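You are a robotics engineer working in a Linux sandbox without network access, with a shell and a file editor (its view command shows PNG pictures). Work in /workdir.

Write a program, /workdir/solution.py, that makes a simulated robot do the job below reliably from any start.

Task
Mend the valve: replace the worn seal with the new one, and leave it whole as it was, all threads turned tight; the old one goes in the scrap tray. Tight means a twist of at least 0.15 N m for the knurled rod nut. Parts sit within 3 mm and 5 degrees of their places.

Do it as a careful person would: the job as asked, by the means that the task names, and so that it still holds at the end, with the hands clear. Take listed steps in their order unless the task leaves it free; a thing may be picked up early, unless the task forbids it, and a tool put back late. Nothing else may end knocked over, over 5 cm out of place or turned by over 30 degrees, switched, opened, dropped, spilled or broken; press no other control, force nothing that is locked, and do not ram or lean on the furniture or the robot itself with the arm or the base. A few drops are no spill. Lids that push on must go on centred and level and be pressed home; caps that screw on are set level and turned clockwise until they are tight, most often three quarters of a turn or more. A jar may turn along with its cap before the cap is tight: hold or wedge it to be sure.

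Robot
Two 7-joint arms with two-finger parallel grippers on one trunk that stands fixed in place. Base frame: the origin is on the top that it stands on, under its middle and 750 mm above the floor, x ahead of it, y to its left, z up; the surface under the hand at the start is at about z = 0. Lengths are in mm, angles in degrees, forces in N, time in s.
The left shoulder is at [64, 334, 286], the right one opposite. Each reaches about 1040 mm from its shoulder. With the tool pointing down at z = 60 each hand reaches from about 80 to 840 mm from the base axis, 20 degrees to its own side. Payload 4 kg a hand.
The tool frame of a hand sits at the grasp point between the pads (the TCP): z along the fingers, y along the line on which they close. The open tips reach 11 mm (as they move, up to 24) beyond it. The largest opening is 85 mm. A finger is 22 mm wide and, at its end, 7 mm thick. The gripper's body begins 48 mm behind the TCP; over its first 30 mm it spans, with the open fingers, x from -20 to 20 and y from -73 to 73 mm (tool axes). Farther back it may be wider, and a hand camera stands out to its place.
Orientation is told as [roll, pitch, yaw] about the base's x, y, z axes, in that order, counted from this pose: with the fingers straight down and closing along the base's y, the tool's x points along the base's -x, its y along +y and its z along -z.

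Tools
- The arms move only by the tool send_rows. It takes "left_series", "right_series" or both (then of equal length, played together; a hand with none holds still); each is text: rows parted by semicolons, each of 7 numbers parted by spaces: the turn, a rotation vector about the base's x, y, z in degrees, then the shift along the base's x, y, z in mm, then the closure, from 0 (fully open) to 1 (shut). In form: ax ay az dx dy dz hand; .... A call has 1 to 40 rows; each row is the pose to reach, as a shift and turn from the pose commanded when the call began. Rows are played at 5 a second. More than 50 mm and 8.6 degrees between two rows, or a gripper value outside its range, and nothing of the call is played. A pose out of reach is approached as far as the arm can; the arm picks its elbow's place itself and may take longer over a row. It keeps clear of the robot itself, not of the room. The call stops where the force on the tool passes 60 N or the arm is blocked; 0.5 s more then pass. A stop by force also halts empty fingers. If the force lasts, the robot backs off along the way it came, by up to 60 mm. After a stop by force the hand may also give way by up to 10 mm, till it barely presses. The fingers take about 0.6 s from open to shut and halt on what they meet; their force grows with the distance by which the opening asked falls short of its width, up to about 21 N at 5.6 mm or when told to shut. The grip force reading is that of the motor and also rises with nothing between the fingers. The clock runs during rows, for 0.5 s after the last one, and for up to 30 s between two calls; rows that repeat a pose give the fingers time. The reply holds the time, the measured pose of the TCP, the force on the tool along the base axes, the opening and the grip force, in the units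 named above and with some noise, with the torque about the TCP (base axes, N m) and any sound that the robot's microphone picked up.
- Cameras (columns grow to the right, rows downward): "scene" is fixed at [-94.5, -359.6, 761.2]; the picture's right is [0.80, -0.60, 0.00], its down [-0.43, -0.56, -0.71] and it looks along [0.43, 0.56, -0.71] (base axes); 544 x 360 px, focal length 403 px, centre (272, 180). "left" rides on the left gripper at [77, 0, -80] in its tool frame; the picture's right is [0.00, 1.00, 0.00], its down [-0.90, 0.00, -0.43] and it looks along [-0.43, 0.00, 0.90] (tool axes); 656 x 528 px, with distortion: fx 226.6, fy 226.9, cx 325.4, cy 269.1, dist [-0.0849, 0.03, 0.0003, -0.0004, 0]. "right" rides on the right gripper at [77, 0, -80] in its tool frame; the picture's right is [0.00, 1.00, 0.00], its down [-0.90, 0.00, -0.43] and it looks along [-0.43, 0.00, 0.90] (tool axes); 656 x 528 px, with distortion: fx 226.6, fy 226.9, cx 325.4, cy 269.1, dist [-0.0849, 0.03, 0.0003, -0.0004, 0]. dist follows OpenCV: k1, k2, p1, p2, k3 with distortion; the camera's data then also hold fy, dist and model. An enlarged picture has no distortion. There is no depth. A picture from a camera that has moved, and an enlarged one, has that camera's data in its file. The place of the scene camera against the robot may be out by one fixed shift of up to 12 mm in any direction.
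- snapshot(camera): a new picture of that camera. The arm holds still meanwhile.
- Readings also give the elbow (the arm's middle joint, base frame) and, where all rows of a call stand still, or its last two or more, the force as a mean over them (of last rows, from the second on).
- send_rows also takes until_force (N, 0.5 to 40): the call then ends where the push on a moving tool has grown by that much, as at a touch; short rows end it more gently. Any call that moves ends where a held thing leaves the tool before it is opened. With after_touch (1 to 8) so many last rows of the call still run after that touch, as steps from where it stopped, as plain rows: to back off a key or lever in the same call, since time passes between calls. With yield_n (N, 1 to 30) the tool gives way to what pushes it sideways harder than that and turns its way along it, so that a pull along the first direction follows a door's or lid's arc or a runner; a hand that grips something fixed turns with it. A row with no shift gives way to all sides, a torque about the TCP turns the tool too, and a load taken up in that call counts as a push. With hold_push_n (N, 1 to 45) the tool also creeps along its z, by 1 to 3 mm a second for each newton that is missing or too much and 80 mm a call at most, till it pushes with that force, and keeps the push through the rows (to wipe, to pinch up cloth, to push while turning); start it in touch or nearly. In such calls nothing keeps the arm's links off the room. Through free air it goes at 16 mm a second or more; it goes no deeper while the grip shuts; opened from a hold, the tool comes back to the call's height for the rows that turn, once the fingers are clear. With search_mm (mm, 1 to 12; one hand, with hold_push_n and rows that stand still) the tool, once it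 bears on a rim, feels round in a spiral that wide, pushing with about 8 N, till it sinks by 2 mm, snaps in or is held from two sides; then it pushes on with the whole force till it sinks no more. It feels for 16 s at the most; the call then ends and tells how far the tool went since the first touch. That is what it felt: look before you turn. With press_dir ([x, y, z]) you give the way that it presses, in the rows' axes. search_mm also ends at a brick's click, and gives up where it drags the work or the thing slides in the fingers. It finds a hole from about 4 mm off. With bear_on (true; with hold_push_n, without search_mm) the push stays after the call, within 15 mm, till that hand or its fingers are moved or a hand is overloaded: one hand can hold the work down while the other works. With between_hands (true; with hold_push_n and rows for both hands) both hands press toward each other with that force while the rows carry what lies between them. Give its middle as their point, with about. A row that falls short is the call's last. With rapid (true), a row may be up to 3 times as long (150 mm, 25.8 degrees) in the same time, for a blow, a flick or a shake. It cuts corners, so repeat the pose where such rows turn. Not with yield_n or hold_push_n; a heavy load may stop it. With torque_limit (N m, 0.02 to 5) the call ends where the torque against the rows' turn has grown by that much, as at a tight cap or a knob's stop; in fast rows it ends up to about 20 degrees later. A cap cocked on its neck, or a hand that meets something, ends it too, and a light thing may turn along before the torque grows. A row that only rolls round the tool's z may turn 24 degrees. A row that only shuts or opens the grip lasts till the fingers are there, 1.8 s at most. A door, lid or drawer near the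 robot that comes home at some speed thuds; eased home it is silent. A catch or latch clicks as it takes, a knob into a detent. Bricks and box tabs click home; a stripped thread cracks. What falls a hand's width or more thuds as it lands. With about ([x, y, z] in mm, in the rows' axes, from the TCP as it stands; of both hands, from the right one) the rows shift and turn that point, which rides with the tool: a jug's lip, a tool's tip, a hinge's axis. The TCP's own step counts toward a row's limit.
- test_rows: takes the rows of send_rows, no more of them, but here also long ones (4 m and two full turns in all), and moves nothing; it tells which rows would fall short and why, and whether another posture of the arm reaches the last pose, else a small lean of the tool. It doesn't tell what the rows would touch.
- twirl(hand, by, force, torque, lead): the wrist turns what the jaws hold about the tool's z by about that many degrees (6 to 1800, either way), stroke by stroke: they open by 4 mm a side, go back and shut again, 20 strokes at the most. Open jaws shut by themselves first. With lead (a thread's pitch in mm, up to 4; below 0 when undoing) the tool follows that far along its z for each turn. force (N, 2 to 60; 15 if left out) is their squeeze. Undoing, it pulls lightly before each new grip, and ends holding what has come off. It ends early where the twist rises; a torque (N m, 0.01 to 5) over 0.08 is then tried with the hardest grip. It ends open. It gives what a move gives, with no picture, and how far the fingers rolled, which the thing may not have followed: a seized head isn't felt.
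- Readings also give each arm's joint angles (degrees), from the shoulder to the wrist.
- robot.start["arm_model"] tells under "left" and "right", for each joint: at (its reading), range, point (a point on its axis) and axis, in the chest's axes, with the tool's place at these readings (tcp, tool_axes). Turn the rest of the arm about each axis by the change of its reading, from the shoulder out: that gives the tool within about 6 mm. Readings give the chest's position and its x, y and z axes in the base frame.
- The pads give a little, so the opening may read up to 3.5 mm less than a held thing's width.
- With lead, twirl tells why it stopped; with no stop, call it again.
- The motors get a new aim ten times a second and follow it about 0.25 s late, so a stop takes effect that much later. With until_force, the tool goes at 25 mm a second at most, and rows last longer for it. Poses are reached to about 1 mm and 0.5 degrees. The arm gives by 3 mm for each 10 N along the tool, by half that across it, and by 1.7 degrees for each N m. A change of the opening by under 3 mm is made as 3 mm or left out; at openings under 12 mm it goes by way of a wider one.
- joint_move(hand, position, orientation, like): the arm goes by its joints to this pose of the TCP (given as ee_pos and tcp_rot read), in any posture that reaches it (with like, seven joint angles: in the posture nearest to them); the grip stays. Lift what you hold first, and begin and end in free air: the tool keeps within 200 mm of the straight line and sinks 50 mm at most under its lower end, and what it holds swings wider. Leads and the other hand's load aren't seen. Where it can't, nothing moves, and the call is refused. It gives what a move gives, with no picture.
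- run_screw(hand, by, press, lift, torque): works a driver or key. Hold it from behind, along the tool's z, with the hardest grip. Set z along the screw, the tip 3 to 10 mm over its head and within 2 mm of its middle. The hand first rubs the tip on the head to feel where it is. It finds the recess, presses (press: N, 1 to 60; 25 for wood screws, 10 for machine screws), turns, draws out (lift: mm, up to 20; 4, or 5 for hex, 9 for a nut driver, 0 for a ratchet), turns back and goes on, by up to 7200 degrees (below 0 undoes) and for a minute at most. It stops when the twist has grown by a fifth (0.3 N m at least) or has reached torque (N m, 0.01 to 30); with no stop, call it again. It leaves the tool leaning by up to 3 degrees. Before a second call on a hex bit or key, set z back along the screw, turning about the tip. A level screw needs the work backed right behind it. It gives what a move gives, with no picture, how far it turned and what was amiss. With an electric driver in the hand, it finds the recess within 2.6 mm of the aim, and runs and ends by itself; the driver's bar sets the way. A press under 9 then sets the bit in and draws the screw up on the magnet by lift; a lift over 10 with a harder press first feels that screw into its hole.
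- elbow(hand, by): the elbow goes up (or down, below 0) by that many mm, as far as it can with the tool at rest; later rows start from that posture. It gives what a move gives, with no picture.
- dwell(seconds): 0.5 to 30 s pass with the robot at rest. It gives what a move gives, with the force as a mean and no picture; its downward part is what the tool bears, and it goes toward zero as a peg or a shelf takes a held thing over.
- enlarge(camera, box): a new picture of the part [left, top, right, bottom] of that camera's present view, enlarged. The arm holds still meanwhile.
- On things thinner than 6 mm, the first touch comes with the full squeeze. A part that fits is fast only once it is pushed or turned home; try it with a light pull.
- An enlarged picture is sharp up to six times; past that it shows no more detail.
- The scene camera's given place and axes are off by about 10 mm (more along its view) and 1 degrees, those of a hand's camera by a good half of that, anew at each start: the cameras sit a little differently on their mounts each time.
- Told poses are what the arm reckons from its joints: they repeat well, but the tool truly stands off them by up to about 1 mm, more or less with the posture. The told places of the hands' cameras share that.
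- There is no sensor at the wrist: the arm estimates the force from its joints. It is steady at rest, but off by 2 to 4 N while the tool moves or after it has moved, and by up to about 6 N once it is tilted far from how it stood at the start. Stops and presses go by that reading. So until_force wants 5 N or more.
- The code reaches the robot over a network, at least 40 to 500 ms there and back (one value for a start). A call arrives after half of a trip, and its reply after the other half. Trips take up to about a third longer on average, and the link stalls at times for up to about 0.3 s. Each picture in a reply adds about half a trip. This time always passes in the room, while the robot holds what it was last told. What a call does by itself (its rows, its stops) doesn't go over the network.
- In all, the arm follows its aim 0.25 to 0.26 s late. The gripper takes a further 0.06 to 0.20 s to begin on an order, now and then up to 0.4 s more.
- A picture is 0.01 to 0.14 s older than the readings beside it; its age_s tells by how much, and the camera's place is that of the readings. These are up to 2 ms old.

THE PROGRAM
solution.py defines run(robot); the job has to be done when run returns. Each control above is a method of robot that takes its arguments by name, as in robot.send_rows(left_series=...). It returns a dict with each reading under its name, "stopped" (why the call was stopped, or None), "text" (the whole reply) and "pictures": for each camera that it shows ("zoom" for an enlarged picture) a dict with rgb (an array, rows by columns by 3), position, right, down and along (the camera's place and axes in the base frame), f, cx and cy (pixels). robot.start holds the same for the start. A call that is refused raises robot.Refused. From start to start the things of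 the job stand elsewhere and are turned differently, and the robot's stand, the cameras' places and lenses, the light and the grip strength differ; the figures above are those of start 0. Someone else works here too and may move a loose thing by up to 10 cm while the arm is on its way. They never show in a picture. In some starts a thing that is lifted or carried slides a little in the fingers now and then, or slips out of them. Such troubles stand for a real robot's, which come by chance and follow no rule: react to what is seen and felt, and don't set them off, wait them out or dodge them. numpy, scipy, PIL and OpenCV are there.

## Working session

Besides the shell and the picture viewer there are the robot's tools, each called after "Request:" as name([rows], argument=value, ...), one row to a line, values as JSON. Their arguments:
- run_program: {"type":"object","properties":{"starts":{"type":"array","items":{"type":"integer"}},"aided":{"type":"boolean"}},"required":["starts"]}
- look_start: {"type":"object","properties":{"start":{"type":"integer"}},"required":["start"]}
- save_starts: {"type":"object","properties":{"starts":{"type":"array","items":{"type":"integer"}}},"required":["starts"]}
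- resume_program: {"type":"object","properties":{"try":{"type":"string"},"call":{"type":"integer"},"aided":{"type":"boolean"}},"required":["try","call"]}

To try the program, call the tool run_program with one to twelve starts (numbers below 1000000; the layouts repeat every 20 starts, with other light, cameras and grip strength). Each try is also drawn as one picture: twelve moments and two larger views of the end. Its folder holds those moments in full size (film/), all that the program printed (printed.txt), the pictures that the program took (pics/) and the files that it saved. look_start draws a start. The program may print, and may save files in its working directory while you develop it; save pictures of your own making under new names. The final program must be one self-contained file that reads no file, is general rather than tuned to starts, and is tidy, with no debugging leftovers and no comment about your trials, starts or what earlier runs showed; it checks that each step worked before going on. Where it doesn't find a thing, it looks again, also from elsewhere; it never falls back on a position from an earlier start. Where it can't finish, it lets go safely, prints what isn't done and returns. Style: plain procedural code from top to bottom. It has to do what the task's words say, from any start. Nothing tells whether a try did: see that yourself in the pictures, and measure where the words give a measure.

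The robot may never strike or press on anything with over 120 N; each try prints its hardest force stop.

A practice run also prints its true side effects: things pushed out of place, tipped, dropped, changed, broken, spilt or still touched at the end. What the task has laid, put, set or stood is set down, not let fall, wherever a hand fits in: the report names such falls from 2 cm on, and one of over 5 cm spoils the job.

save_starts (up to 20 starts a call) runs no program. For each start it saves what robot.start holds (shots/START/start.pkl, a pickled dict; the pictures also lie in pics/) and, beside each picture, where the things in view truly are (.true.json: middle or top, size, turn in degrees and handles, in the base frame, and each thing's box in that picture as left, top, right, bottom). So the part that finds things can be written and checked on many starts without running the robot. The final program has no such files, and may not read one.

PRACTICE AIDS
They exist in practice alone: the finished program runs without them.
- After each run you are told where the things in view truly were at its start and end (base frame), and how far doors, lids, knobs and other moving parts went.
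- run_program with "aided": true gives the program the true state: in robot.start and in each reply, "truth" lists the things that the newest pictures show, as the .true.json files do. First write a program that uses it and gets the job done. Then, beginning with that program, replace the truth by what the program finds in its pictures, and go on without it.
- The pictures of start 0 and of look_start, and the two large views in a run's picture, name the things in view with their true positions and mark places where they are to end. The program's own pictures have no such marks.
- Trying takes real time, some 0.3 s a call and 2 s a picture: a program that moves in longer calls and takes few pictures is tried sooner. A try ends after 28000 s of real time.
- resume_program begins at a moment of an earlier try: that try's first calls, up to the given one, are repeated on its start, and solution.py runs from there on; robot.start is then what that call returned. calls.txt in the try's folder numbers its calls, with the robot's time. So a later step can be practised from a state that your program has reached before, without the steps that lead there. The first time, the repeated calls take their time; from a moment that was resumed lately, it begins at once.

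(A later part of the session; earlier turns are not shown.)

```bash
cd /workdir; ls; ls runs | tail -20; wc -l src/*.py
```

```text
build.sh
dev
pics
runs
shots
solution.py
src
src_013
src_016
src_018
start0
tr.py
024_start16
025_start16
026_start16
027_start16
028_start109
028_start113
028_start16
028_start4
029_start200
029_start201
029_start202
029_start203
029_start204
029_start205
029_start206
029_start210
029_start215
029_start216
029_start217
029_start219
   54 src/a_head.py
   81 src/b_camera.py
   47 src/b_shapes.py
  101 src/c_fit.py
   48 src/d_things.py
  134 src/e_room.py
  191 src/f_arm.py
  204 src/g_find.py
  414 src/h_handle.py
  126 src/i_run.py
 1400 total
```

```bash
cd /workdir; cat src/a_head.py src/h_handle.py
```

```text
"""Mends the valve: takes it apart, scraps the worn seal, fits the new one and builds the valve up again.

Lengths are in mm and angles in degrees. A pose is a 4 x 4 matrix in the base frame. A hand's pose has z up and
its fingers closing along y; a thing's pose lies in the middle of its underside, with x along its length.
"""
import itertools
from types import SimpleNamespace

import cv2
import numpy as np
from scipy import ndimage
from scipy.optimize import least_squares
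from scipy.spatial.transform import Rotation

X, Y, Z = np.eye(3)
HANDS = ("left", "right")
NUTS = ("first nut", "second nut")
REACH = (255.0, 690.0)      # from the shoulder, with the fingers pointing down
TWIST = 120.0               # how far the wrist turns either way from its middle
HIGH = 400.0                # a hand at this height is above everything on the table
LOOK = 150.0                # height from which a thing is measured before it is gripped
WRIST = 310.0               # from the TCP to the middle of the wrist
ROD_TOP, NEEDLE_TOP = 100.0, 72.0
THREAD = 6.0                # how far a nut goes down its rod
LEAD = 2 * TWIST / 360      # how far it goes in one stroke, at a pitch of 1 mm
TRAY_FLOOR, PLATE = 4.0, 6.0
NUT_OPENING = 31.0
TIGHT = 0.15                # the twist asked for, in N m
PAD_TWIST = 0.006           # the twist at which the pads slip round a nut, for each newton that presses them on it
BEARING = (-9.0, 20.0, 0.0)     # an aim this far beside a gripped nut presses one pad on it with some 35 N
TILTS = (0, 30, 60, 90, 115, 150, 180)     # from which a fallen part's pose is sought
LEANS = (-30, -15, 0, 20, 40, 60)          # of a hand that takes a fallen part; above zero its camera rises
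TIPPING = 68                # how far a hand leans at most to set a part down
CELL = 10.0                 # of the room's height map
AREA = (0.0, 780.0, -560.0, 560.0)

COLOURS = {                 # ranges of hue, saturation and brightness
    "mat": ((120, 188), (0.24, 0.6), (0.15, 9)),
    "white": ((0, 360), (0, 0.24), (0.55, 9)),
    "dark": ((0, 360), (0, 0.24), (0, 0.85)),
    "brass": ((34, 75), (0.45, 1), (0.2, 9)),
    "brown": ((8, 42), (0.35, 1), (0.2, 9)),
    "blue": ((195, 245), (0.5, 1), (0.2, 9)),
    "red": ((335, 372), (0.5, 1), (0.3, 9)),
}


class Mishap(Exception):
    """A step did not work."""


FAILURES = (Mishap, ValueError, cv2.error)      # the latter two come of pictures that show nothing to fit


# ---------------------------------------------------------------- handling parts

def lose(job, name, pose, why):
    """Notes that a thing has to be looked for near a pose, and breaks off the step."""
    job.where.pop(name, None)
    job.inside.discard(name)
    job.lost[name] = pose
    raise Mishap(f"the {name} {why}")


def hand_at(job, hand, name, pose, opening, turns):
    """The hand's pose at a thing, turned against it by one of turns: where it has room and its wrist is at ease.
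    After a mishap it comes from another side if it can."""
    ground, points = slopes(heights(job, without=name)), hand_points(opening)
    poses = [upright(pose[:3, 3] + THINGS[name].grasp * Z, heading(pose) + angle) for angle in turns]
    poses = [pose for pose in poses if abs(twist_of(job, hand, pose)) <= TWIST + 10]
    liked = (0, 50, -50)[job.tries % 3] if len(poses) > 2 else 0
    return max(poses, key=lambda pose: min(clearance(ground, pose, points), 25)
               - abs(twist_of(job, hand, pose) - liked) / 30)


def holds(job, hand, name):
    return abs(job.now[hand + "_gripper_width"] - THINGS[name].pinch) < 3.5


def in_fingers(job, hand, name, grip):
    """How a part sits in the fingers, measured from how it should."""
    pose = measured(job, hand)
    spans = [0, 2, 8, 0, 0, 0] if THINGS[name].round else [6, 2, 8, 0, 6, 2]
    seen = look(job, hand, name, pose @ grip, spans, pose[:3, :3], hidden=True)
    if seen is None:
        raise Mishap(f"the {name} does not sit right in the fingers")
    return np.linalg.inv(pose) @ seen


def take_hold(job, hand, name, pose):
    job.held, job.holder, job.grip = name, hand, np.linalg.inv(measured(job, hand)) @ pose
    job.where.pop(name, None)
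    job.inside.discard(name)
    job.grip = in_fingers(job, hand, name, job.grip)


def pick(job, hand, name):
    """Measures a part on the table from above, then goes down and grips it."""
    item, pose = THINGS[name], job.where[name]
    set_jaws(job, hand, min(85, item.pinch + 16))
    grasp = hand_at(job, hand, name, pose, job.opening[hand], range(0, 360, 15 if item.round else 180))
    travel(job, hand, at_height(grasp, LOOK))
    seen = look(job, hand, name, pose, [6, 6, 0, 0, 0, 0 if item.round else 6])
    if seen is None:
        lose(job, name, pose, "is not where it was")
    job.where[name] = seen
    grasp = upright(seen[:3, 3] + item.grasp * Z, heading(grasp) + heading(seen) - heading(pose))
    travel(job, hand, at_height(grasp, 70))
    if feel_to(job, hand, grasp[2, 3], 8, 5):
        lose(job, name, seen, "has something in the way of the fingers")
    set_jaws(job, hand, 0)
    if not holds(job, hand, name):
        lose(job, name, seen, "is not between the fingers")
    take_hold(job, hand, name, seen)


def let_go(job, hand):
    """Opens the fingers round the part and draws them up."""
    name, job.held = job.held, None
    set_jaws(job, hand, THINGS[name].pinch + 10)
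    glide(job, hand, at_height(job.aim[hand], LOOK))


def set_down(job, hand, goal):
    """Carries the held part to a pose of the hand, and lowers it until it stands."""
    name, floor = job.held, goal[2, 3] - THINGS[job.held].grasp
    travel(job, hand, at_height(goal, goal[2, 3] + 48))
    touched = feel_to(job, hand, goal[2, 3] + 14, 8, 5) or feel_to(job, hand, goal[2, 3] - 6, 6, 1.5)
    if not touched or measured(job, hand)[2, 3] > goal[2, 3] + 11:
        job.room = np.maximum(job.room, 40 * covered(goal, 0, 0, 40))
        raise Mishap(f"the {name} found no level footing")
    pose = measured(job, hand) @ job.grip
    job.where[name] = upright([*pose[:2, 3], floor], heading(pose))
    let_go(job, hand)


def free_places(tops, radius, near):
    """Places on the mat, in front of the robot, with that much room round them: the nearest first."""
    floor = floor_points(CELL)
    places = floor[(ndimage.distance_transform_edt(tops == 0) * CELL > radius) & (floor[..., 0] > 60)]
    return places[np.argsort(np.linalg.norm(places - near, axis=1))]


def park(job, hand, hands, twists=(0, -30, 30, -60, 60, -85, 85)):
    """Sets the held part down on a free patch of the mat, near the valve and in reach of those hands."""
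    item, tops, start = THINGS[job.held], heights(job), job.aim[hand]
    ground, points = slopes(tops), hand_points(item.pinch + 16)
    low = max(free_level(job, hand, start, start, ground) + 5, 170)
    for room, margin, ceiling, count in ((35, 25, low, 400), (35, 10, HIGH, None), (15, 5, HIGH, None)):
        places = [place for place in free_places(tops, item.size[:2].max() / 2 + room, job.where["valve"][:3, 3])
                  if all(reaches(job, each, place, 20) for each in hands)]
        for place, twist in itertools.product(places[:count], twists):
            goal = hand_pose(job, hand, place + item.grasp * Z, twist)
            if clearance(ground, goal, points) > margin and free_level(job, hand, start, goal, ground) <= ceiling:
                return set_down(job, hand, goal)
    raise Mishap(f"there is no free place for the {job.held}")


def fetch(job, hand, name):
    """Picks a part up from the table; the other hand passes it over first if it lies out of reach."""
    if not reaches(job, hand, job.where[name][:3, 3]):
        helper = hand_for(job, job.where[name][:3, 3])
        pick(job, helper, name)
        park(job, helper, HANDS)
    pick(job, hand, name)


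# ---------------------------------------------------------------- parts that have fallen

def righting_lean(item, grip, most):
    """The hand's lean about its y, up to most, that brings a held part nearest to upright, and the tilt then left."""
    leans = np.radians(np.arange(-30, TIPPING + 1, 2).clip(-most, most))
    up = grip[2, 2] * np.cos(leans) - grip[0, 2] * np.sin(leans)
    tilts = np.arccos((np.abs(up) if item.either_way else up).clip(-1, 1))
    best = np.argmin(tilts + 0.3 * np.abs(leans))
    return np.degrees([leans[best], tilts[best]])


def open_places(job, hand, points, lean):
    """Poses at which the leaning hand brings its lowest point down on the mat, with room for it and for the forearm.
    First come those that both hands reach, from the valve outwards."""
    tops, lean = heights(job), frame([0, 0, 0], turn(Y, lean))
    ground, level = slopes(tops), -carry_points(lean, points)[:, 2].min()
    places = free_places(tops, 60, job.where["valve"][:3, 3])[job.tries::3]
    places = [place for place in places if reaches(job, hand, place, 40)]
    for place in sorted(places, key=lambda place: not all(reaches(job, each, place, 20) for each in HANDS)):
        for twist in (-45, 45, 0, -20, 20, -70, 70):
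            goal = hand_pose(job, hand, place + level * Z, twist) @ lean
            forearm = np.linspace(wrist_of(goal) - 60 * Z, [*job.shoulder[hand], 750], 12)[:6]
            if (reaches(job, hand, wrist_of(goal), 10) and abs(twist_of(job, hand, goal)) < 120
                    and min(clearance(ground, goal, points), clearance(ground, np.eye(4), forearm)) > 10):
                yield goal


def grasps(job, name, pose, spread):
    """Ways to take a part however it lies, the best first: hand, opening and the hand's pose. A good one has room,
    meets the part squarely and can bring it upright. spread shuffles them, so that a failed one is not repeated."""
    item, obstacles, ground, ranked = THINGS[name], boxes(job), slopes(job.room), []
    can_tip = {hand: next(open_places(job, hand, hand_points(50), TIPPING), None) is not None for hand in HANDS}
    solid = carry_points(pose, item.solid[::3, 0])
    for yaw, lean, hold, depth in itertools.product(range(0, 360, 6), LEANS, range(len(item.holds)), (17, 21)):
        axes, point = turn(Z, yaw) @ turn(Y, lean), carry_points(pose, item.holds[hold])
        across = np.abs(axes[:, 1] @ pose[:3, :3])
        skew = min(across[2], np.hypot(*across[:2])) if item.round else np.linalg.norm(np.sort(across)[:2])
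        local = (solid - point) @ axes
        back = max(depth, local[:, 2].max() - 15)
        sides = local[(np.abs(local[:, 0]) < 15) & (local[:, 2] > back - 26), 1]
        if skew > 0.6 or len(sides) < 10 or np.ptp(sides) > 77:
            continue
        opening = np.ptp(sides) + 8
        grasp, points = frame(point + axes @ [-3, (sides.min() + sides.max()) / 2, back], axes), hand_points(opening)
        grasp[2, 3] += max(0, footing(job, point) + 2 - carry_points(grasp, points)[:, 2].min())
        room = min(gap(obstacles, carry_points(grasp, points)), clearance(ground, grasp, points), 8)
        cost = 20 * skew + abs(lean) / 15 + 3 * (hold > 0) + depth / 3 - room - min(room, 0)
        cost += job.chance.normal(0, spread)
        for hand in HANDS:
            twist = abs(twist_of(job, hand, grasp))
            tilt = righting_lean(item, np.linalg.inv(grasp) @ pose, TIPPING * can_tip[hand])[1]
            if twist < 165 and reaches(job, hand, wrist_of(grasp), -10):
                ranked.append((cost + tilt / 10 + twist / 60 + (hand != job.main), hand, opening, grasp))
    return [way[1:] for way in sorted(ranked, key=lambda way: way[0])]


def take_up(job, name, pose, spread):
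    """Grips a part however it lies. It counts as held if the fingers close on about its width."""
    clear_hands(job)
    for hand, opening, grasp in grasps(job, name, pose, spread)[:200:5]:
        if can_travel(job, hand, grasp):
            break
    else:
        raise Mishap(f"the {name} lies out of reach")
    set_jaws(job, hand, opening)
    travel(job, hand, at_height(grasp, grasp[2, 3] + 50))
    feel_to(job, hand, grasp[2, 3], 8, 4)
    set_jaws(job, hand, 0)
    if max(5, opening - 22) < job.now[hand + "_gripper_width"] < opening - 2:
        job.held, job.holder, job.grip = name, hand, np.linalg.inv(measured(job, hand)) @ pose


def landings(job, hand):
    """Poses at which to set the held part down: as nearly upright as can be, and carried no higher than need be."""
    start, ground = job.aim[hand], slopes(heights(job))
    for most in (TIPPING, 40, 0):
        lean = righting_lean(THINGS[job.held], job.grip, most)[0]
        goals = itertools.islice(open_places(job, hand, laden_points(job, hand), lean), 0, 120, 3)
        yield from sorted(goals, key=lambda goal: max(150, free_level(job, hand, start, goal, ground)) // 50)[:15]


def lay_down(job, hand):
    """Lifts the held part, however it sits in the fingers, and sets it down in the open. One that sticks is left."""
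    start = job.aim[hand]
    level = raised(job, hand, start, min(200, free_level(job, hand, start, start, slopes(heights(job)))))[2, 3]
    if level > start[2, 3] and feel_to(job, hand, level, 25, 4):
        return
    goal = next((goal for goal in landings(job, hand) if can_travel(job, hand, goal)), None)
    if goal is None:
        raise Mishap(f"there is no room to set the {job.held} down")
    travel(job, hand, at_height(goal, goal[2, 3] + 50))
    if not feel_to(job, hand, goal[2, 3] + 12, 8, 5):
        feel_to(job, hand, goal[2, 3] - 3, 7, 2)


def free_hands(job):
    """Sets down what is still held, and takes both hands up and aside."""
    if job.held:
        hand = job.holder
        set_jaws(job, hand, 0)
        if job.now[hand + "_gripper_width"] > 5:
            lay_down(job, hand)
        job.lost[job.held], job.held = measured(job, hand) @ job.grip, None
    for hand in HANDS:
        if job.aim[hand][2, 3] < LOOK - 10 or job.opening[hand] == 0:
            set_jaws(job, hand, min(85, job.now[hand + "_gripper_width"] + 10))
    clear_hands(job)


def put_right(job, name):
    """Finds a lost part. Till it stands upright with room round it, it is taken up and set down in the open."""
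    item = THINGS[name]
    for moves in range(8):
        pose = job.lost[name] = find(job, name)
        place = carry_points(pose, item.holds[0])
        standing = upright([*place[:2], footing(job, place)], heading(pose))
        if pose[2, 2] > np.cos(np.radians(10)) and abs(pose[2, 3] - standing[2, 3]) < 5:
            hand = hand_for(job, place)
            grasp = hand_at(job, hand, name, standing, item.pinch + 16, range(0, 360, 15 if item.round else 180))
            roomy = clearance(slopes(heights(job)), grasp, hand_points(item.pinch + 16)) > 3
            if moves or (roomy and standing[2, 3] == 0 and reaches(job, hand, place)):
                job.where[name] = standing
                return
        take_up(job, name, pose, min(2.0, 0.5 * (moves // 2 + job.tries - 1)))
        free_hands(job)
    raise Mishap(f"the {name} does not stay upright")


# ---------------------------------------------------------------- working on the valve

def over_seat(job, name):
    """The main hand's pose at a part in the valve: its fingers stay clear of the rods."""
    return hand_at(job, job.main, name, seat_of(job, name), 0, (0, 180))


def height_in_valve(job, name, about, span):
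    """How far above its seat a part sits."""
    seat = seat_of(job, name)
    seen = look(job, job.main, name, at_height(seat, seat[2, 3] + about), [0, 0, span, 0, 0, 0], grain=0.8, hidden=True)
    if seen is None and job.held:
        raise Mishap(f"the {name} is not in line with its place")
    if seen is None or seen[2, 3] < seat[2, 3] - 4:
        lose(job, name, seat, "does not show in its place")
    return seen[2, 3] - seat[2, 3]


def reach_in(job, name, pose):
    """Comes down round a part in the valve with open fingers. Gives the part's height over its seat."""
    hand, item = job.main, THINGS[name]
    travel(job, hand, at_height(pose, LOOK))
    height = height_in_valve(job, name, 3, 6)
    if feel_to(job, hand, item.seat[2] + max(height, 0) + item.grasp, 8, 5):
        lose(job, name, seat_of(job, name), "has something in the way of the fingers")
    return height


def grip_in_valve(job, name, opening=0.0):
    set_jaws(job, job.main, opening)
    if not holds(job, job.main, name):
        lose(job, name, seat_of(job, name), "is not between the fingers")


def in_seat(job, name):
    """Tells by sight and by feel whether a lost part has fallen back into its place in the valve."""
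    set_jaws(job, job.main, THINGS[name].pinch + 16)
    try:
        reach_in(job, name, over_seat(job, name))
        grip_in_valve(job, name)
        job.inside.add(name)
    except Mishap:
        job.inside.discard(name)
    set_jaws(job, job.main, THINGS[name].pinch + 16)
    rise(job, job.main)
    return name in job.inside


def draw_off(job, name):
    """Grips a part in the valve and draws it up off the rods."""
    hand, item, seat = job.main, THINGS[name], seat_of(job, name)
    set_jaws(job, hand, item.pinch + 16)
    height = reach_in(job, name, over_seat(job, name))
    grip_in_valve(job, name)
    take_hold(job, hand, name, at_height(seat, seat[2, 3] + height))
    if feel_to(job, hand, ROD_TOP + 19 + item.grasp, 40, 4):
        raise Mishap(f"the {name} sticks")


def lower_into(job, name, goal, rest):
    """Threads the held part onto the rods, the needle or the bore, down to rest above its seat."""
    hand, item = job.main, THINGS[name]
    goal = frame(goal[:3, 3] - goal[:3, :3] @ (job.grip[:3, 3] * [1, 1, 0]), goal[:3, :3])
    travel(job, hand, at_height(goal, ROD_TOP + 19 + item.grasp))
    grip = in_fingers(job, hand, name, job.grip)
    if np.linalg.norm((grip - job.grip)[:3, 3]) > 0.9 or np.linalg.norm((grip - job.grip)[:3, 2]) > np.radians(1.5):
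        raise Mishap(f"the {name} has slid in the fingers")
    level = item.seat[2] + rest + item.grasp
    glide(job, hand, at_height(goal, item.grasp + 8 + (ROD_TOP if name != "new seal" else NEEDLE_TOP)))
    for searching in (False, True):
        if searching:
            play(job, hand, [job.aim[hand]] * 5, hold_push_n=10, search_mm=4)
        else:
            feel_to(job, hand, level - 4, 12, 1.5)
        higher = measured(job, hand)[2, 3] - level
        if higher < 1.3 or higher < 12 and height_in_valve(job, name, rest + higher / 2, higher / 2 + 1) < rest + 1.3:
            return
    raise Mishap(f"the {name} does not go on")


def insert(job, name):
    fetch(job, job.main, name)
    goal = over_seat(job, name)
    if not THINGS[name].round:
        goal = upright(goal[:3, 3], heading(goal) - wrap(2 * heading(job.grip)) / 2)
    lower_into(job, name, goal, 0)
    job.inside.add(name)
    let_go(job, job.main)


def arc(job, name, way, rise=0.0, count=20):
    """Poses that turn the main hand through its whole range about a nut's rod, anticlockwise (way 1) or clockwise."""
    start, centre = job.aim[job.main], seat_of(job, name)[:3, 3]
    return [upright(centre + rise * share * Z, 2 * TWIST * way * share) @ frame(-centre) @ start
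            for share in [*np.linspace(0, 1, count + 1), 1]]


def stroke(job, name, way, rise=0.0, **options):
    play(job, job.main, arc(job, name, way, rise), **options)


def unscrew(job, name):
    """Turns a nut off, stroke by stroke, until a light pull lifts it."""
    hand, seat = job.main, seat_of(job, name)
    set_jaws(job, hand, NUT_OPENING)
    height = reach_in(job, name, hand_pose(job, hand, seat[:3, 3], -TWIST))
    for _ in range(int(THREAD / LEAD) + 6):
        grip_in_valve(job, name)
        stroke(job, name, 1, LEAD)
        height = height_in_valve(job, name, height + LEAD, 2)
        if height > THREAD - 0.8:
            start, pull = job.aim[hand], job.now[hand + "_wrist_force"][2]
            play(job, hand, [at_height(start, start[2, 3] + 3.5)] * 3)
            if job.now[hand + "_wrist_force"][2] > pull - 4.5:
                return take_hold(job, hand, name, at_height(seat, seat[2, 3] + height + 3.5))
            play(job, hand, [start])
        set_jaws(job, hand, NUT_OPENING)
        stroke(job, name, -1)
    raise Mishap(f"the {name} does not come off")


def start_nut(job, name):
    """Sets a nut on its rod and turns it in under a light push."""
    fetch(job, job.main, name)
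    lower_into(job, name, hand_pose(job, job.main, seat_of(job, name)[:3, 3], TWIST), THREAD)
    stroke(job, name, -1, -LEAD, hold_push_n=6)
    job.held = None
    job.inside.add(name)
    set_jaws(job, job.main, NUT_OPENING)
    glide(job, job.main, at_height(job.aim[job.main], LOOK))


def run_down(job, name):
    """Turns a nut down until it is on the cover and has stood still while the pads slipped round it. Gives the twist
    at which they slipped."""
    hand, item, seat = job.main, THINGS[name], seat_of(job, name)
    set_jaws(job, hand, NUT_OPENING)
    levels = [reach_in(job, name, hand_pose(job, hand, seat[:3, 3], TWIST))]
    for _ in range(int(THREAD / LEAD) + 8):
        grip_in_valve(job, name)
        stroke(job, name, -1, -np.clip(levels[-1], 0, LEAD))
        twist = PAD_TWIST * job.now[hand + "_grip_force"]
        levels.append(height_in_valve(job, name, levels[-1], 2))
        set_jaws(job, hand, NUT_OPENING)
        if len(levels) > 3 and levels[-3] - levels[-1] < 0.6 * LEAD:
            if levels[-1] < 1.2:
                return twist
            if levels[-4] - levels[-1] < 0.6 * LEAD:
                break
        stroke(job, name, 1, seat[2, 3] + max(levels[-1], 0) + item.grasp - job.aim[hand][2, 3])
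    raise Mishap(f"the {name} does not go down its thread")


def cinch(job, name):
    """Twists a seated nut harder than a weak grip alone can, by bearing on it from the side as well."""
    hand = job.main
    stroke(job, name, 1, seat_of(job, name)[2, 3] + THINGS[name].grasp + 1 - job.aim[hand][2, 3])
    grip_in_valve(job, name)
    poses = [pose @ frame(np.interp(row, (0, 5, 25, 30), (0, 1, 1, 0)) * np.array(BEARING))
             for row, pose in enumerate(arc(job, name, -1, count=30))]
    play(job, hand, poses[:16])
    twist = PAD_TWIST * np.linalg.norm(job.now[hand + "_wrist_force"][:2]) * holds(job, hand, name)
    play(job, hand, poses[16:])
    set_jaws(job, hand, NUT_OPENING)
    if twist < TIGHT:
        raise Mishap(f"the {name} got a twist of only {twist:.2f} N m")


def tighten(job, name):
    if run_down(job, name) < 1.4 * TIGHT:
        for _ in range(2):
            cinch(job, name)
    glide(job, job.main, at_height(job.aim[job.main], LOOK))
```

```bash
cd /workdir; cat src/i_run.py src/g_find.py
```

```text
# ---------------------------------------------------------------- the job

APART = ("first nut", "second nut", "cover", "piston", "barrel", "worn seal")
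TOGETHER = ("new seal", "barrel", "piston", "cover", "first nut", "second nut")


def begin(robot):
    job = SimpleNamespace(robot=robot, now=dict(robot.start), main="left", held=None, holder=None, grip=None,
                          where={}, lost={}, inside=set(APART), tries=0, chance=np.random.default_rng(0), survey=[],
                          room=None, aim={}, opening={}, mount={}, shoulder={}, calibrated=set())
    for hand in HANDS:
        picture = robot.start["pictures"][hand]
        axes = Rotation.from_matrix(np.array([picture["right"], picture["down"], picture["along"]]).T).as_matrix()
        job.aim[hand], job.opening[hand] = measured(job, hand), 85
        job.mount[hand] = np.linalg.inv(job.aim[hand]) @ frame(picture["position"], axes)
        job.shoulder[hand] = np.add(robot.start["arm_model"][hand]["point"][0], robot.start["chest position"])[:2]
    return job


def get_ready(job, _):
    """Finds the valve, the tray and the new seal, chooses the hand that does the work and calibrates the cameras."""
    job.where, job.room = {}, np.zeros(floor_points(CELL).shape[:2])
    clear_hands(job)
    survey(job)
    for name in ("valve", "tray", "new seal"):
        job.where[name] = find(job, name)
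    map_room(job)
    valve, tray, seal = (job.where[name][:3, 3] for name in ("valve", "tray", "new seal"))
    job.main = max(HANDS, key=lambda hand: (reaches(job, hand, valve, 30), reaches(job, hand, tray, 15),
                                            reaches(job, hand, seal, 15), polar(job, hand, valve)[0]))
    for hand in sorted(HANDS, key=lambda hand: hand == job.main):
        calibrate(job, hand)
    for name in ("tray", "new seal"):
        pose, quality = examine(job, name, job.where[name][:3, 3])
        if quality < 0.7:
            raise Mishap(f"the {name} is not where it was")
        job.where[name] = pose
    map_room(job)


def take_off(job, name):
    if name in job.inside:
        (unscrew if name.endswith("nut") else draw_off)(job, name)
        park(job, job.main, [job.main])


def scrap(job, name):
    """Sets the worn seal down in the tray, with whichever hand reaches it."""
    tray = job.where["tray"]
    hand = hand_for(job, tray[:3, 3])
    if name in job.where and footing(job, job.where[name][:3, 3]) == TRAY_FLOOR:
        return
    if name in job.inside:
        draw_off(job, name)
        if hand != job.main:
            park(job, job.main, HANDS)
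    if not job.held:
        fetch(job, hand, name)
    travel(job, hand, at_height(hand_at(job, hand, name, tray, 0, (90, 270)), LOOK))
    seen = look(job, hand, "tray", tray, [15, 15, 0, 0, 0, 9], grain=2)
    if seen is None:
        lose(job, "tray", tray, "is not where it was")
    job.where["tray"] = seen
    set_down(job, hand, hand_at(job, hand, name, at_height(seen, TRAY_FLOOR), 0, (90, 270)))
    place = job.where.pop(name)
    if look(job, hand, "tray", seen, [15, 15, 0, 0, 0, 9], grain=2) is None:
        job.lost[name] = place
        lose(job, "tray", seen, "is not where it was")
    if look(job, hand, name, place, [15, 15, 0, 0, 0, 0], hidden=True) is None:
        lose(job, name, place, "does not show in the tray")


def put_on(job, name):
    if name in job.inside:
        travel(job, job.main, at_height(over_seat(job, name), LOOK))
        if height_in_valve(job, name, 3, 6) > 1.5:
            take_off(job, name)
    if name.endswith("nut"):
        if name not in job.inside:
            start_nut(job, name)
        tighten(job, name)
    elif name not in job.inside:
        insert(job, name)
    height = height_in_valve(job, name, 0, 6)
    if abs(height) > 1.5:
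        raise Mishap(f"the {name} sits {height:.1f} mm off its seat")


def recover(job):
    """Frees the hands after a mishap and finds again whatever is not where it should be."""
    free_hands(job)
    for name in sorted(job.lost, key=lambda name: name != "tray"):
        if name == "tray":
            job.where[name] = find(job, name)
        elif not (distance(job.lost[name], seat_of(job, name)) < 15 and in_seat(job, name)):
            put_right(job, name)
        del job.lost[name]


def attempt(job, step, name):
    """Does a step, and again after each mishap. Tells whether it is done."""
    for job.tries in range(7):
        try:
            if job.tries:
                recover(job)
            step(job, name)
            return True
        except FAILURES as mishap:
            print(f"Mishap: {mishap}.")
    return False


def run(robot):
    job = begin(robot)
    steps = [(get_ready, "things")] + [(take_off, name) for name in APART[:-1]] + [(scrap, APART[-1])]
    steps += [(put_on, name) for name in TOGETHER]
    while steps and attempt(job, *steps[0]):
        steps.pop(0)
    try:
        free_hands(job)
    except FAILURES as mishap:
        print(f"The hands are not clear: {mishap}.")
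    if steps:
        print("Not done: " + "; ".join(f"{step.__name__.replace('_', ' ')} the {name}" for step, name in steps) + ".")
    else:
        print("The valve is mended, its nuts are tight and the worn seal is in the scrap tray.")
# ---------------------------------------------------------------- finding things

def survey_views(job):
    return [make_view(picture, pose @ job.mount[hand]) for hand, pose, picture in job.survey]


def survey(job):
    """Pictures of the whole table from high above, by both hands."""
    job.survey = []
    for hand in sorted(HANDS, key=lambda hand: hand == job.main):
        side = np.sign(job.shoulder[hand][1])
        for x, y in ((480, 330), (520, 40), (300, 60), (170, -40)):
            travel(job, hand, hand_pose(job, hand, [x, side * y, HIGH]))
            job.survey.append((hand, measured(job, hand), ask(job, "snapshot", camera=hand)["pictures"][hand]))


def close_up(job, hand, centre, radius):
    """An enlarged picture of what lies within radius of a point."""
    view = make_view(job.robot.start["pictures"][hand], measured(job, hand) @ job.mount[hand])
    size = np.array(view["rgb"].shape[1::-1])
    half = size * np.clip(radius * pixels_per_mm(view, centre) / size[1], 1 / 12, 1 / 2)
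    middle = np.clip(project(view, centre), half, size - half)
    box = np.r_[middle - half, middle + half].round().astype(int).tolist()
    return make_view(ask(job, "enlarge", camera=hand, box=box)["pictures"]["zoom"], view["pose"])


def view_of(job, hand, item, pose, spans):
    middle = item.shape[:, 0].mean(0)
    radius = np.linalg.norm(item.shape[:, 0] - middle, axis=1).max() + max(spans[:3]) + 4
    return close_up(job, hand, carry_points(pose, middle), radius)


def has_colour(view, colour, points):
    return sample(coloured(view, colour, True), project(view, points)[None]).mean() > 0.4


def look(job, hand, name, pose, spans, axes=np.eye(3), grain=1.2, hidden=False):
    """The thing's pose if a close-up shows it within spans of the given pose, else None. In the valve or in the
    fingers it is partly hidden, and cannot be mistaken for something else."""
    item = THINGS[name]
    view = view_of(job, hand, item, pose, spans)
    pose, quality = fit_shape(view, item.shape, pose, spans, axes, grain)
    if hidden:
        return pose if quality > 0.45 else None
    return pose if quality > 0.7 and has_colour(view, item.colour, carry_points(pose, item.face)) else None


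def hand_for(job, point):
    """The main hand if it reaches the point, else the other."""
    return max(HANDS, key=lambda hand: (reaches(job, hand, point), hand == job.main))


def viewpoint(job, hand, place, offset, twist):
    """The hand's pose at an offset from a place on the table, in its own axes, or as near to that as it reaches."""
    point = carry_points(hand_pose(job, hand, np.r_[place[:2], 0], twist), offset)
    return hand_pose(job, hand, within_reach(job, hand, point), twist)


def on_bare_mat(view, points):
    """The share of points that the picture shows on bare mat, whose tint is the same in light and shade."""
    if "bare" not in view:
        light = np.log(cv2.GaussianBlur(view["rgb"].astype(np.float32), (0, 0), 1.1) + 8.0)
        tint = light[..., 1] - light[..., 0]
        usual = np.median(np.append(tint[coloured(view, "mat") > 0], 0.5))
        view["bare"] = (np.abs(tint - usual) < 0.12 * usual).astype(np.float32)
    return sample(view["bare"], project(view, points)[None]).mean()


def likeness(views, item, pose):
    """How well a part at a pose accounts for pictures: by its colour, its edges, no mat inside it and its mark."""
    rims = item.solid[item.solid[:, 2, :2].any(1) & ~item.solid[:, 3].any(1)]
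    if not has_colour(views[0], item.colour, carry_points(pose, 0.7 * rims[:, 0] + 0.3 * item.holds[0])):
        return 0.0
    inside = carry_points(pose, rims[:, 0] - rims[:, 2])
    score = np.mean([match(view, item.solid, pose) - on_bare_mat(view, inside) for view in views])
    if item.mark and abs(pose[2, 2]) > 0.75:
        diameter, end = item.mark
        rings = np.vstack([ring(diameter, item.size[2] * Z, 1), ring(diameter, 0 * Z, -1)])
        score -= 0.3 * ((match(views[-1], rings, pose) > 0.27) != (end * pose[2, 2] > 0))
    return score


def recognise(views, item, expected, span):
    """The pose that fits pictures of a part best, however it lies within span of where it is expected, and its
    likeness. The first picture is from straight above; a second one tells a lean and a height."""
    solid, grain, fits = moved(item.solid, -item.holds[0]), max(1.5, span / 8), []
    for tilt, spin, yaw in itertools.product(TILTS, (0,) if item.round else (0, 90), (0, 90, 180, 270)):
        level = tilt % 180 == 0
        if (item.either_way and tilt > 90) or (level and spin + yaw > (0 if item.round else 90)):
            continue
        axes = turn(Z, yaw) @ turn(Y, tilt) @ turn(Z, spin)
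        pose = frame(expected[:3, 3] - (solid[:, 0] @ axes[2]).min() * Z, axes)
        spans = [span, span, 0, 0, 0, 0 if level and item.round else 45]
        pose = search_shape(views[0], solid, pose, np.eye(3), spans, grain)
        fits.append((refine_shape(views, solid, pose, np.eye(3), [0, 1, 5], grain), 0.0))
        if len(views) > 1:
            pose = search_shape(views[1], solid, pose, np.eye(3), [0, 0, 30, 0, 0, 0], grain)
        fits.append((refine_shape(views, solid, pose, np.eye(3), range(6), grain), 0.08))
    fits = [(pose @ frame(-item.holds[0]), doubt + 0.02 * (1 - pose[:3, 2] @ expected[:3, 2])) for pose, doubt in fits]
    return max(((pose, likeness(views, item, pose) - doubt) for pose, doubt in fits), key=lambda fit: fit[1])


def blank_out(job, view, name):
    """Wipes the edges of look-alikes whose places are known out of a picture."""
    for other, pose in {**{nut: seat_of(job, nut) for nut in NUTS if nut in job.inside}, **job.where}.items():
        item = THINGS[other]
        if item.round and item.colour == THINGS[name].colour:
            top = carry_points(pose, item.size[2] * Z)
            radius = (item.size[0] / 2 + 1.5) * pixels_per_mm(view, top)
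            cv2.circle(edge_field(view), project(view, top).astype(int).tolist(), int(radius), 0, -1)
    return view


def examine(job, name, place, aside=0):
    """Looks at a place from high above. Gives the thing's pose that fits best there, and its likeness. A part that
    may have fallen is looked at from nearer as well; a fit that is sunk in the valve is only the valve's own shape."""
    hand, item = hand_for(job, place), THINGS[name]
    span = 15 + item.size[0] / 4
    travel(job, hand, viewpoint(job, hand, place, (77, 0, HIGH), aside))
    view = view_of(job, hand, item, frame(place), [span])
    if not (item.seat and name in job.lost):
        spans = [span, span, 0 if hand in job.calibrated else 8, 0, 0, 0 if item.round else 90]
        pose, quality = fit_shape(view, item.shape, frame(place), spans, grain=span / 15)
        return at_height(pose, 0), quality * has_colour(view, item.colour, carry_points(pose, item.face))

    def resting(point):
        return frame([*point[:2], max(place[2], footing(job, point))], job.lost[name][:3, :3])

    pose, score = recognise([blank_out(job, view, name)], item, resting(place), span)
    if score < 0.4:
        return pose, score
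    expected, ground, valve = resting(carry_points(pose, item.holds[0])), slopes(heights(job)), job.where["valve"]
    goals = [viewpoint(job, hand, expected[:3, 3], (0, 0, LOOK + place[2]), twist + aside) for twist in (0, -90, 90)]
    goals = [at_height(goal, max(goal[2, 3], free_level(job, hand, goal, goal, ground))) for goal in goals]
    travel(job, hand, min(goals, key=lambda goal: 3 * goal[2, 3] - distance(goal @ job.mount[hand], valve)))
    nearer = view_of(job, hand, item, frame(expected[:3, 3]), [20])
    pose, score = recognise([view, blank_out(job, nearer, name)], item, expected, 8)
    sunk = gap(boxes_of("valve", valve), carry_points(pose, item.solid[:, 0])) < -8
    return pose, 0.0 if sunk else score


def views_round(job, place):
    """Pictures of a place from high above, from three sides."""
    hand, views = hand_for(job, place), []
    for twist in (-90, 0, 90):
        travel(job, hand, viewpoint(job, hand, place, HIGH * Z, twist))
        picture = ask(job, "snapshot", camera=hand)["pictures"][hand]
        views.append(make_view(picture, measured(job, hand) @ job.mount[hand]))
    return views


def find(job, name):
    """Gives a thing's pose. It is sought near where it was lost or by the survey at hand, and then by new surveys."""
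    last, seat = job.lost[name][:3, 3] if name in job.lost else None, THINGS[name].seat
    for attempt in range(3):
        if attempt:
            survey(job)
        views = survey_views(job) if attempt or last is None else views_round(job, last)
        places = [place for place in likely_places(job, views, name, last)
                  if np.linalg.norm(place) > 70 and any(reaches(job, hand, place, -110) for hand in HANDS)
                  and all(np.linalg.norm(place[:2] - job.shoulder[hand]) > 60 for hand in HANDS)
                  and all(distance(frame(place), pose) > 15 for other, pose in job.where.items() if other != "tray")]
        places = places[:7 + 2 * attempt]
        if seat and name in job.lost:
            places[1:1] = carry_points(job.where["valve"], [[x, 0, seat[2] + 25] for x in (0, 26, -26)])
        best, needed = None, 0.65
        for place in places:
            pose, score = examine(job, name, place, (0, 25, -25)[(attempt + job.tries) % 3])
            if score > needed and height_at(job.room, pose[None, :3, 3])[0] < 40:
                best, needed = pose, score
            if score > 0.78:
                break
        if best is not None:
            return best
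    raise Mishap(f"the {name} is not to be found")


def calibrate(job, hand):
    """Looks at the valve from all round. Only one mount of the camera and one valve pose agree with all the views."""
    valve, nuts = job.where["valve"], [[26, 0, 104], [-26, 0, 104]]
    sights = []
    for offset, twist in (((0, 60, 260), 0), ((0, -60, 260), 0), ((50, 0, 260), -90), ((0, 0, 146), -TWIST),
                          ((0, 0, 146), -40), ((0, 0, 146), 40), ((0, 0, 146), TWIST), ((0, 0, 260), 90)):
        travel(job, hand, viewpoint(job, hand, valve[:3, 3], offset, twist))
        view = close_up(job, hand, carry_points(valve, 100 * Z), 55)
        pose, quality = fit_shape(view, VALVE, valve, [20, 20, 14, 0, 0, 2], grain=1.8)
        if quality > 0.7:
            sights.append((view, project(view, carry_points(pose, nuts))))

    def misfit(guess):
        points = carry_points(upright([*guess[6:8], 0], guess[8]), nuts)
        change = frame(guess[:3], turn(guess[3:6], 1.0))
        errors = [(project(dict(view, pose=view["pose"] @ change), points) - pixels) / pixels_per_mm(view, points[0])
                  for view, pixels in sights]
        return np.r_[np.ravel(errors) / 0.2, guess[:3] / 5, guess[3:6] / 0.6]

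    if len(sights) >= 6:
        result = least_squares(misfit, np.r_[np.zeros(6), valve[:2, 3], heading(valve)], loss="soft_l1")
        if np.median(np.abs(result.fun)) < 1.5:
            job.mount[hand] = job.mount[hand] @ frame(result.x[:3], turn(result.x[3:6], 1.0))
            job.where["valve"] = upright([*result.x[6:8], 0], result.x[8])
            job.calibrated.add(hand)
            return
    raise Mishap(f"the {hand} camera's views of the valve don't agree")
```

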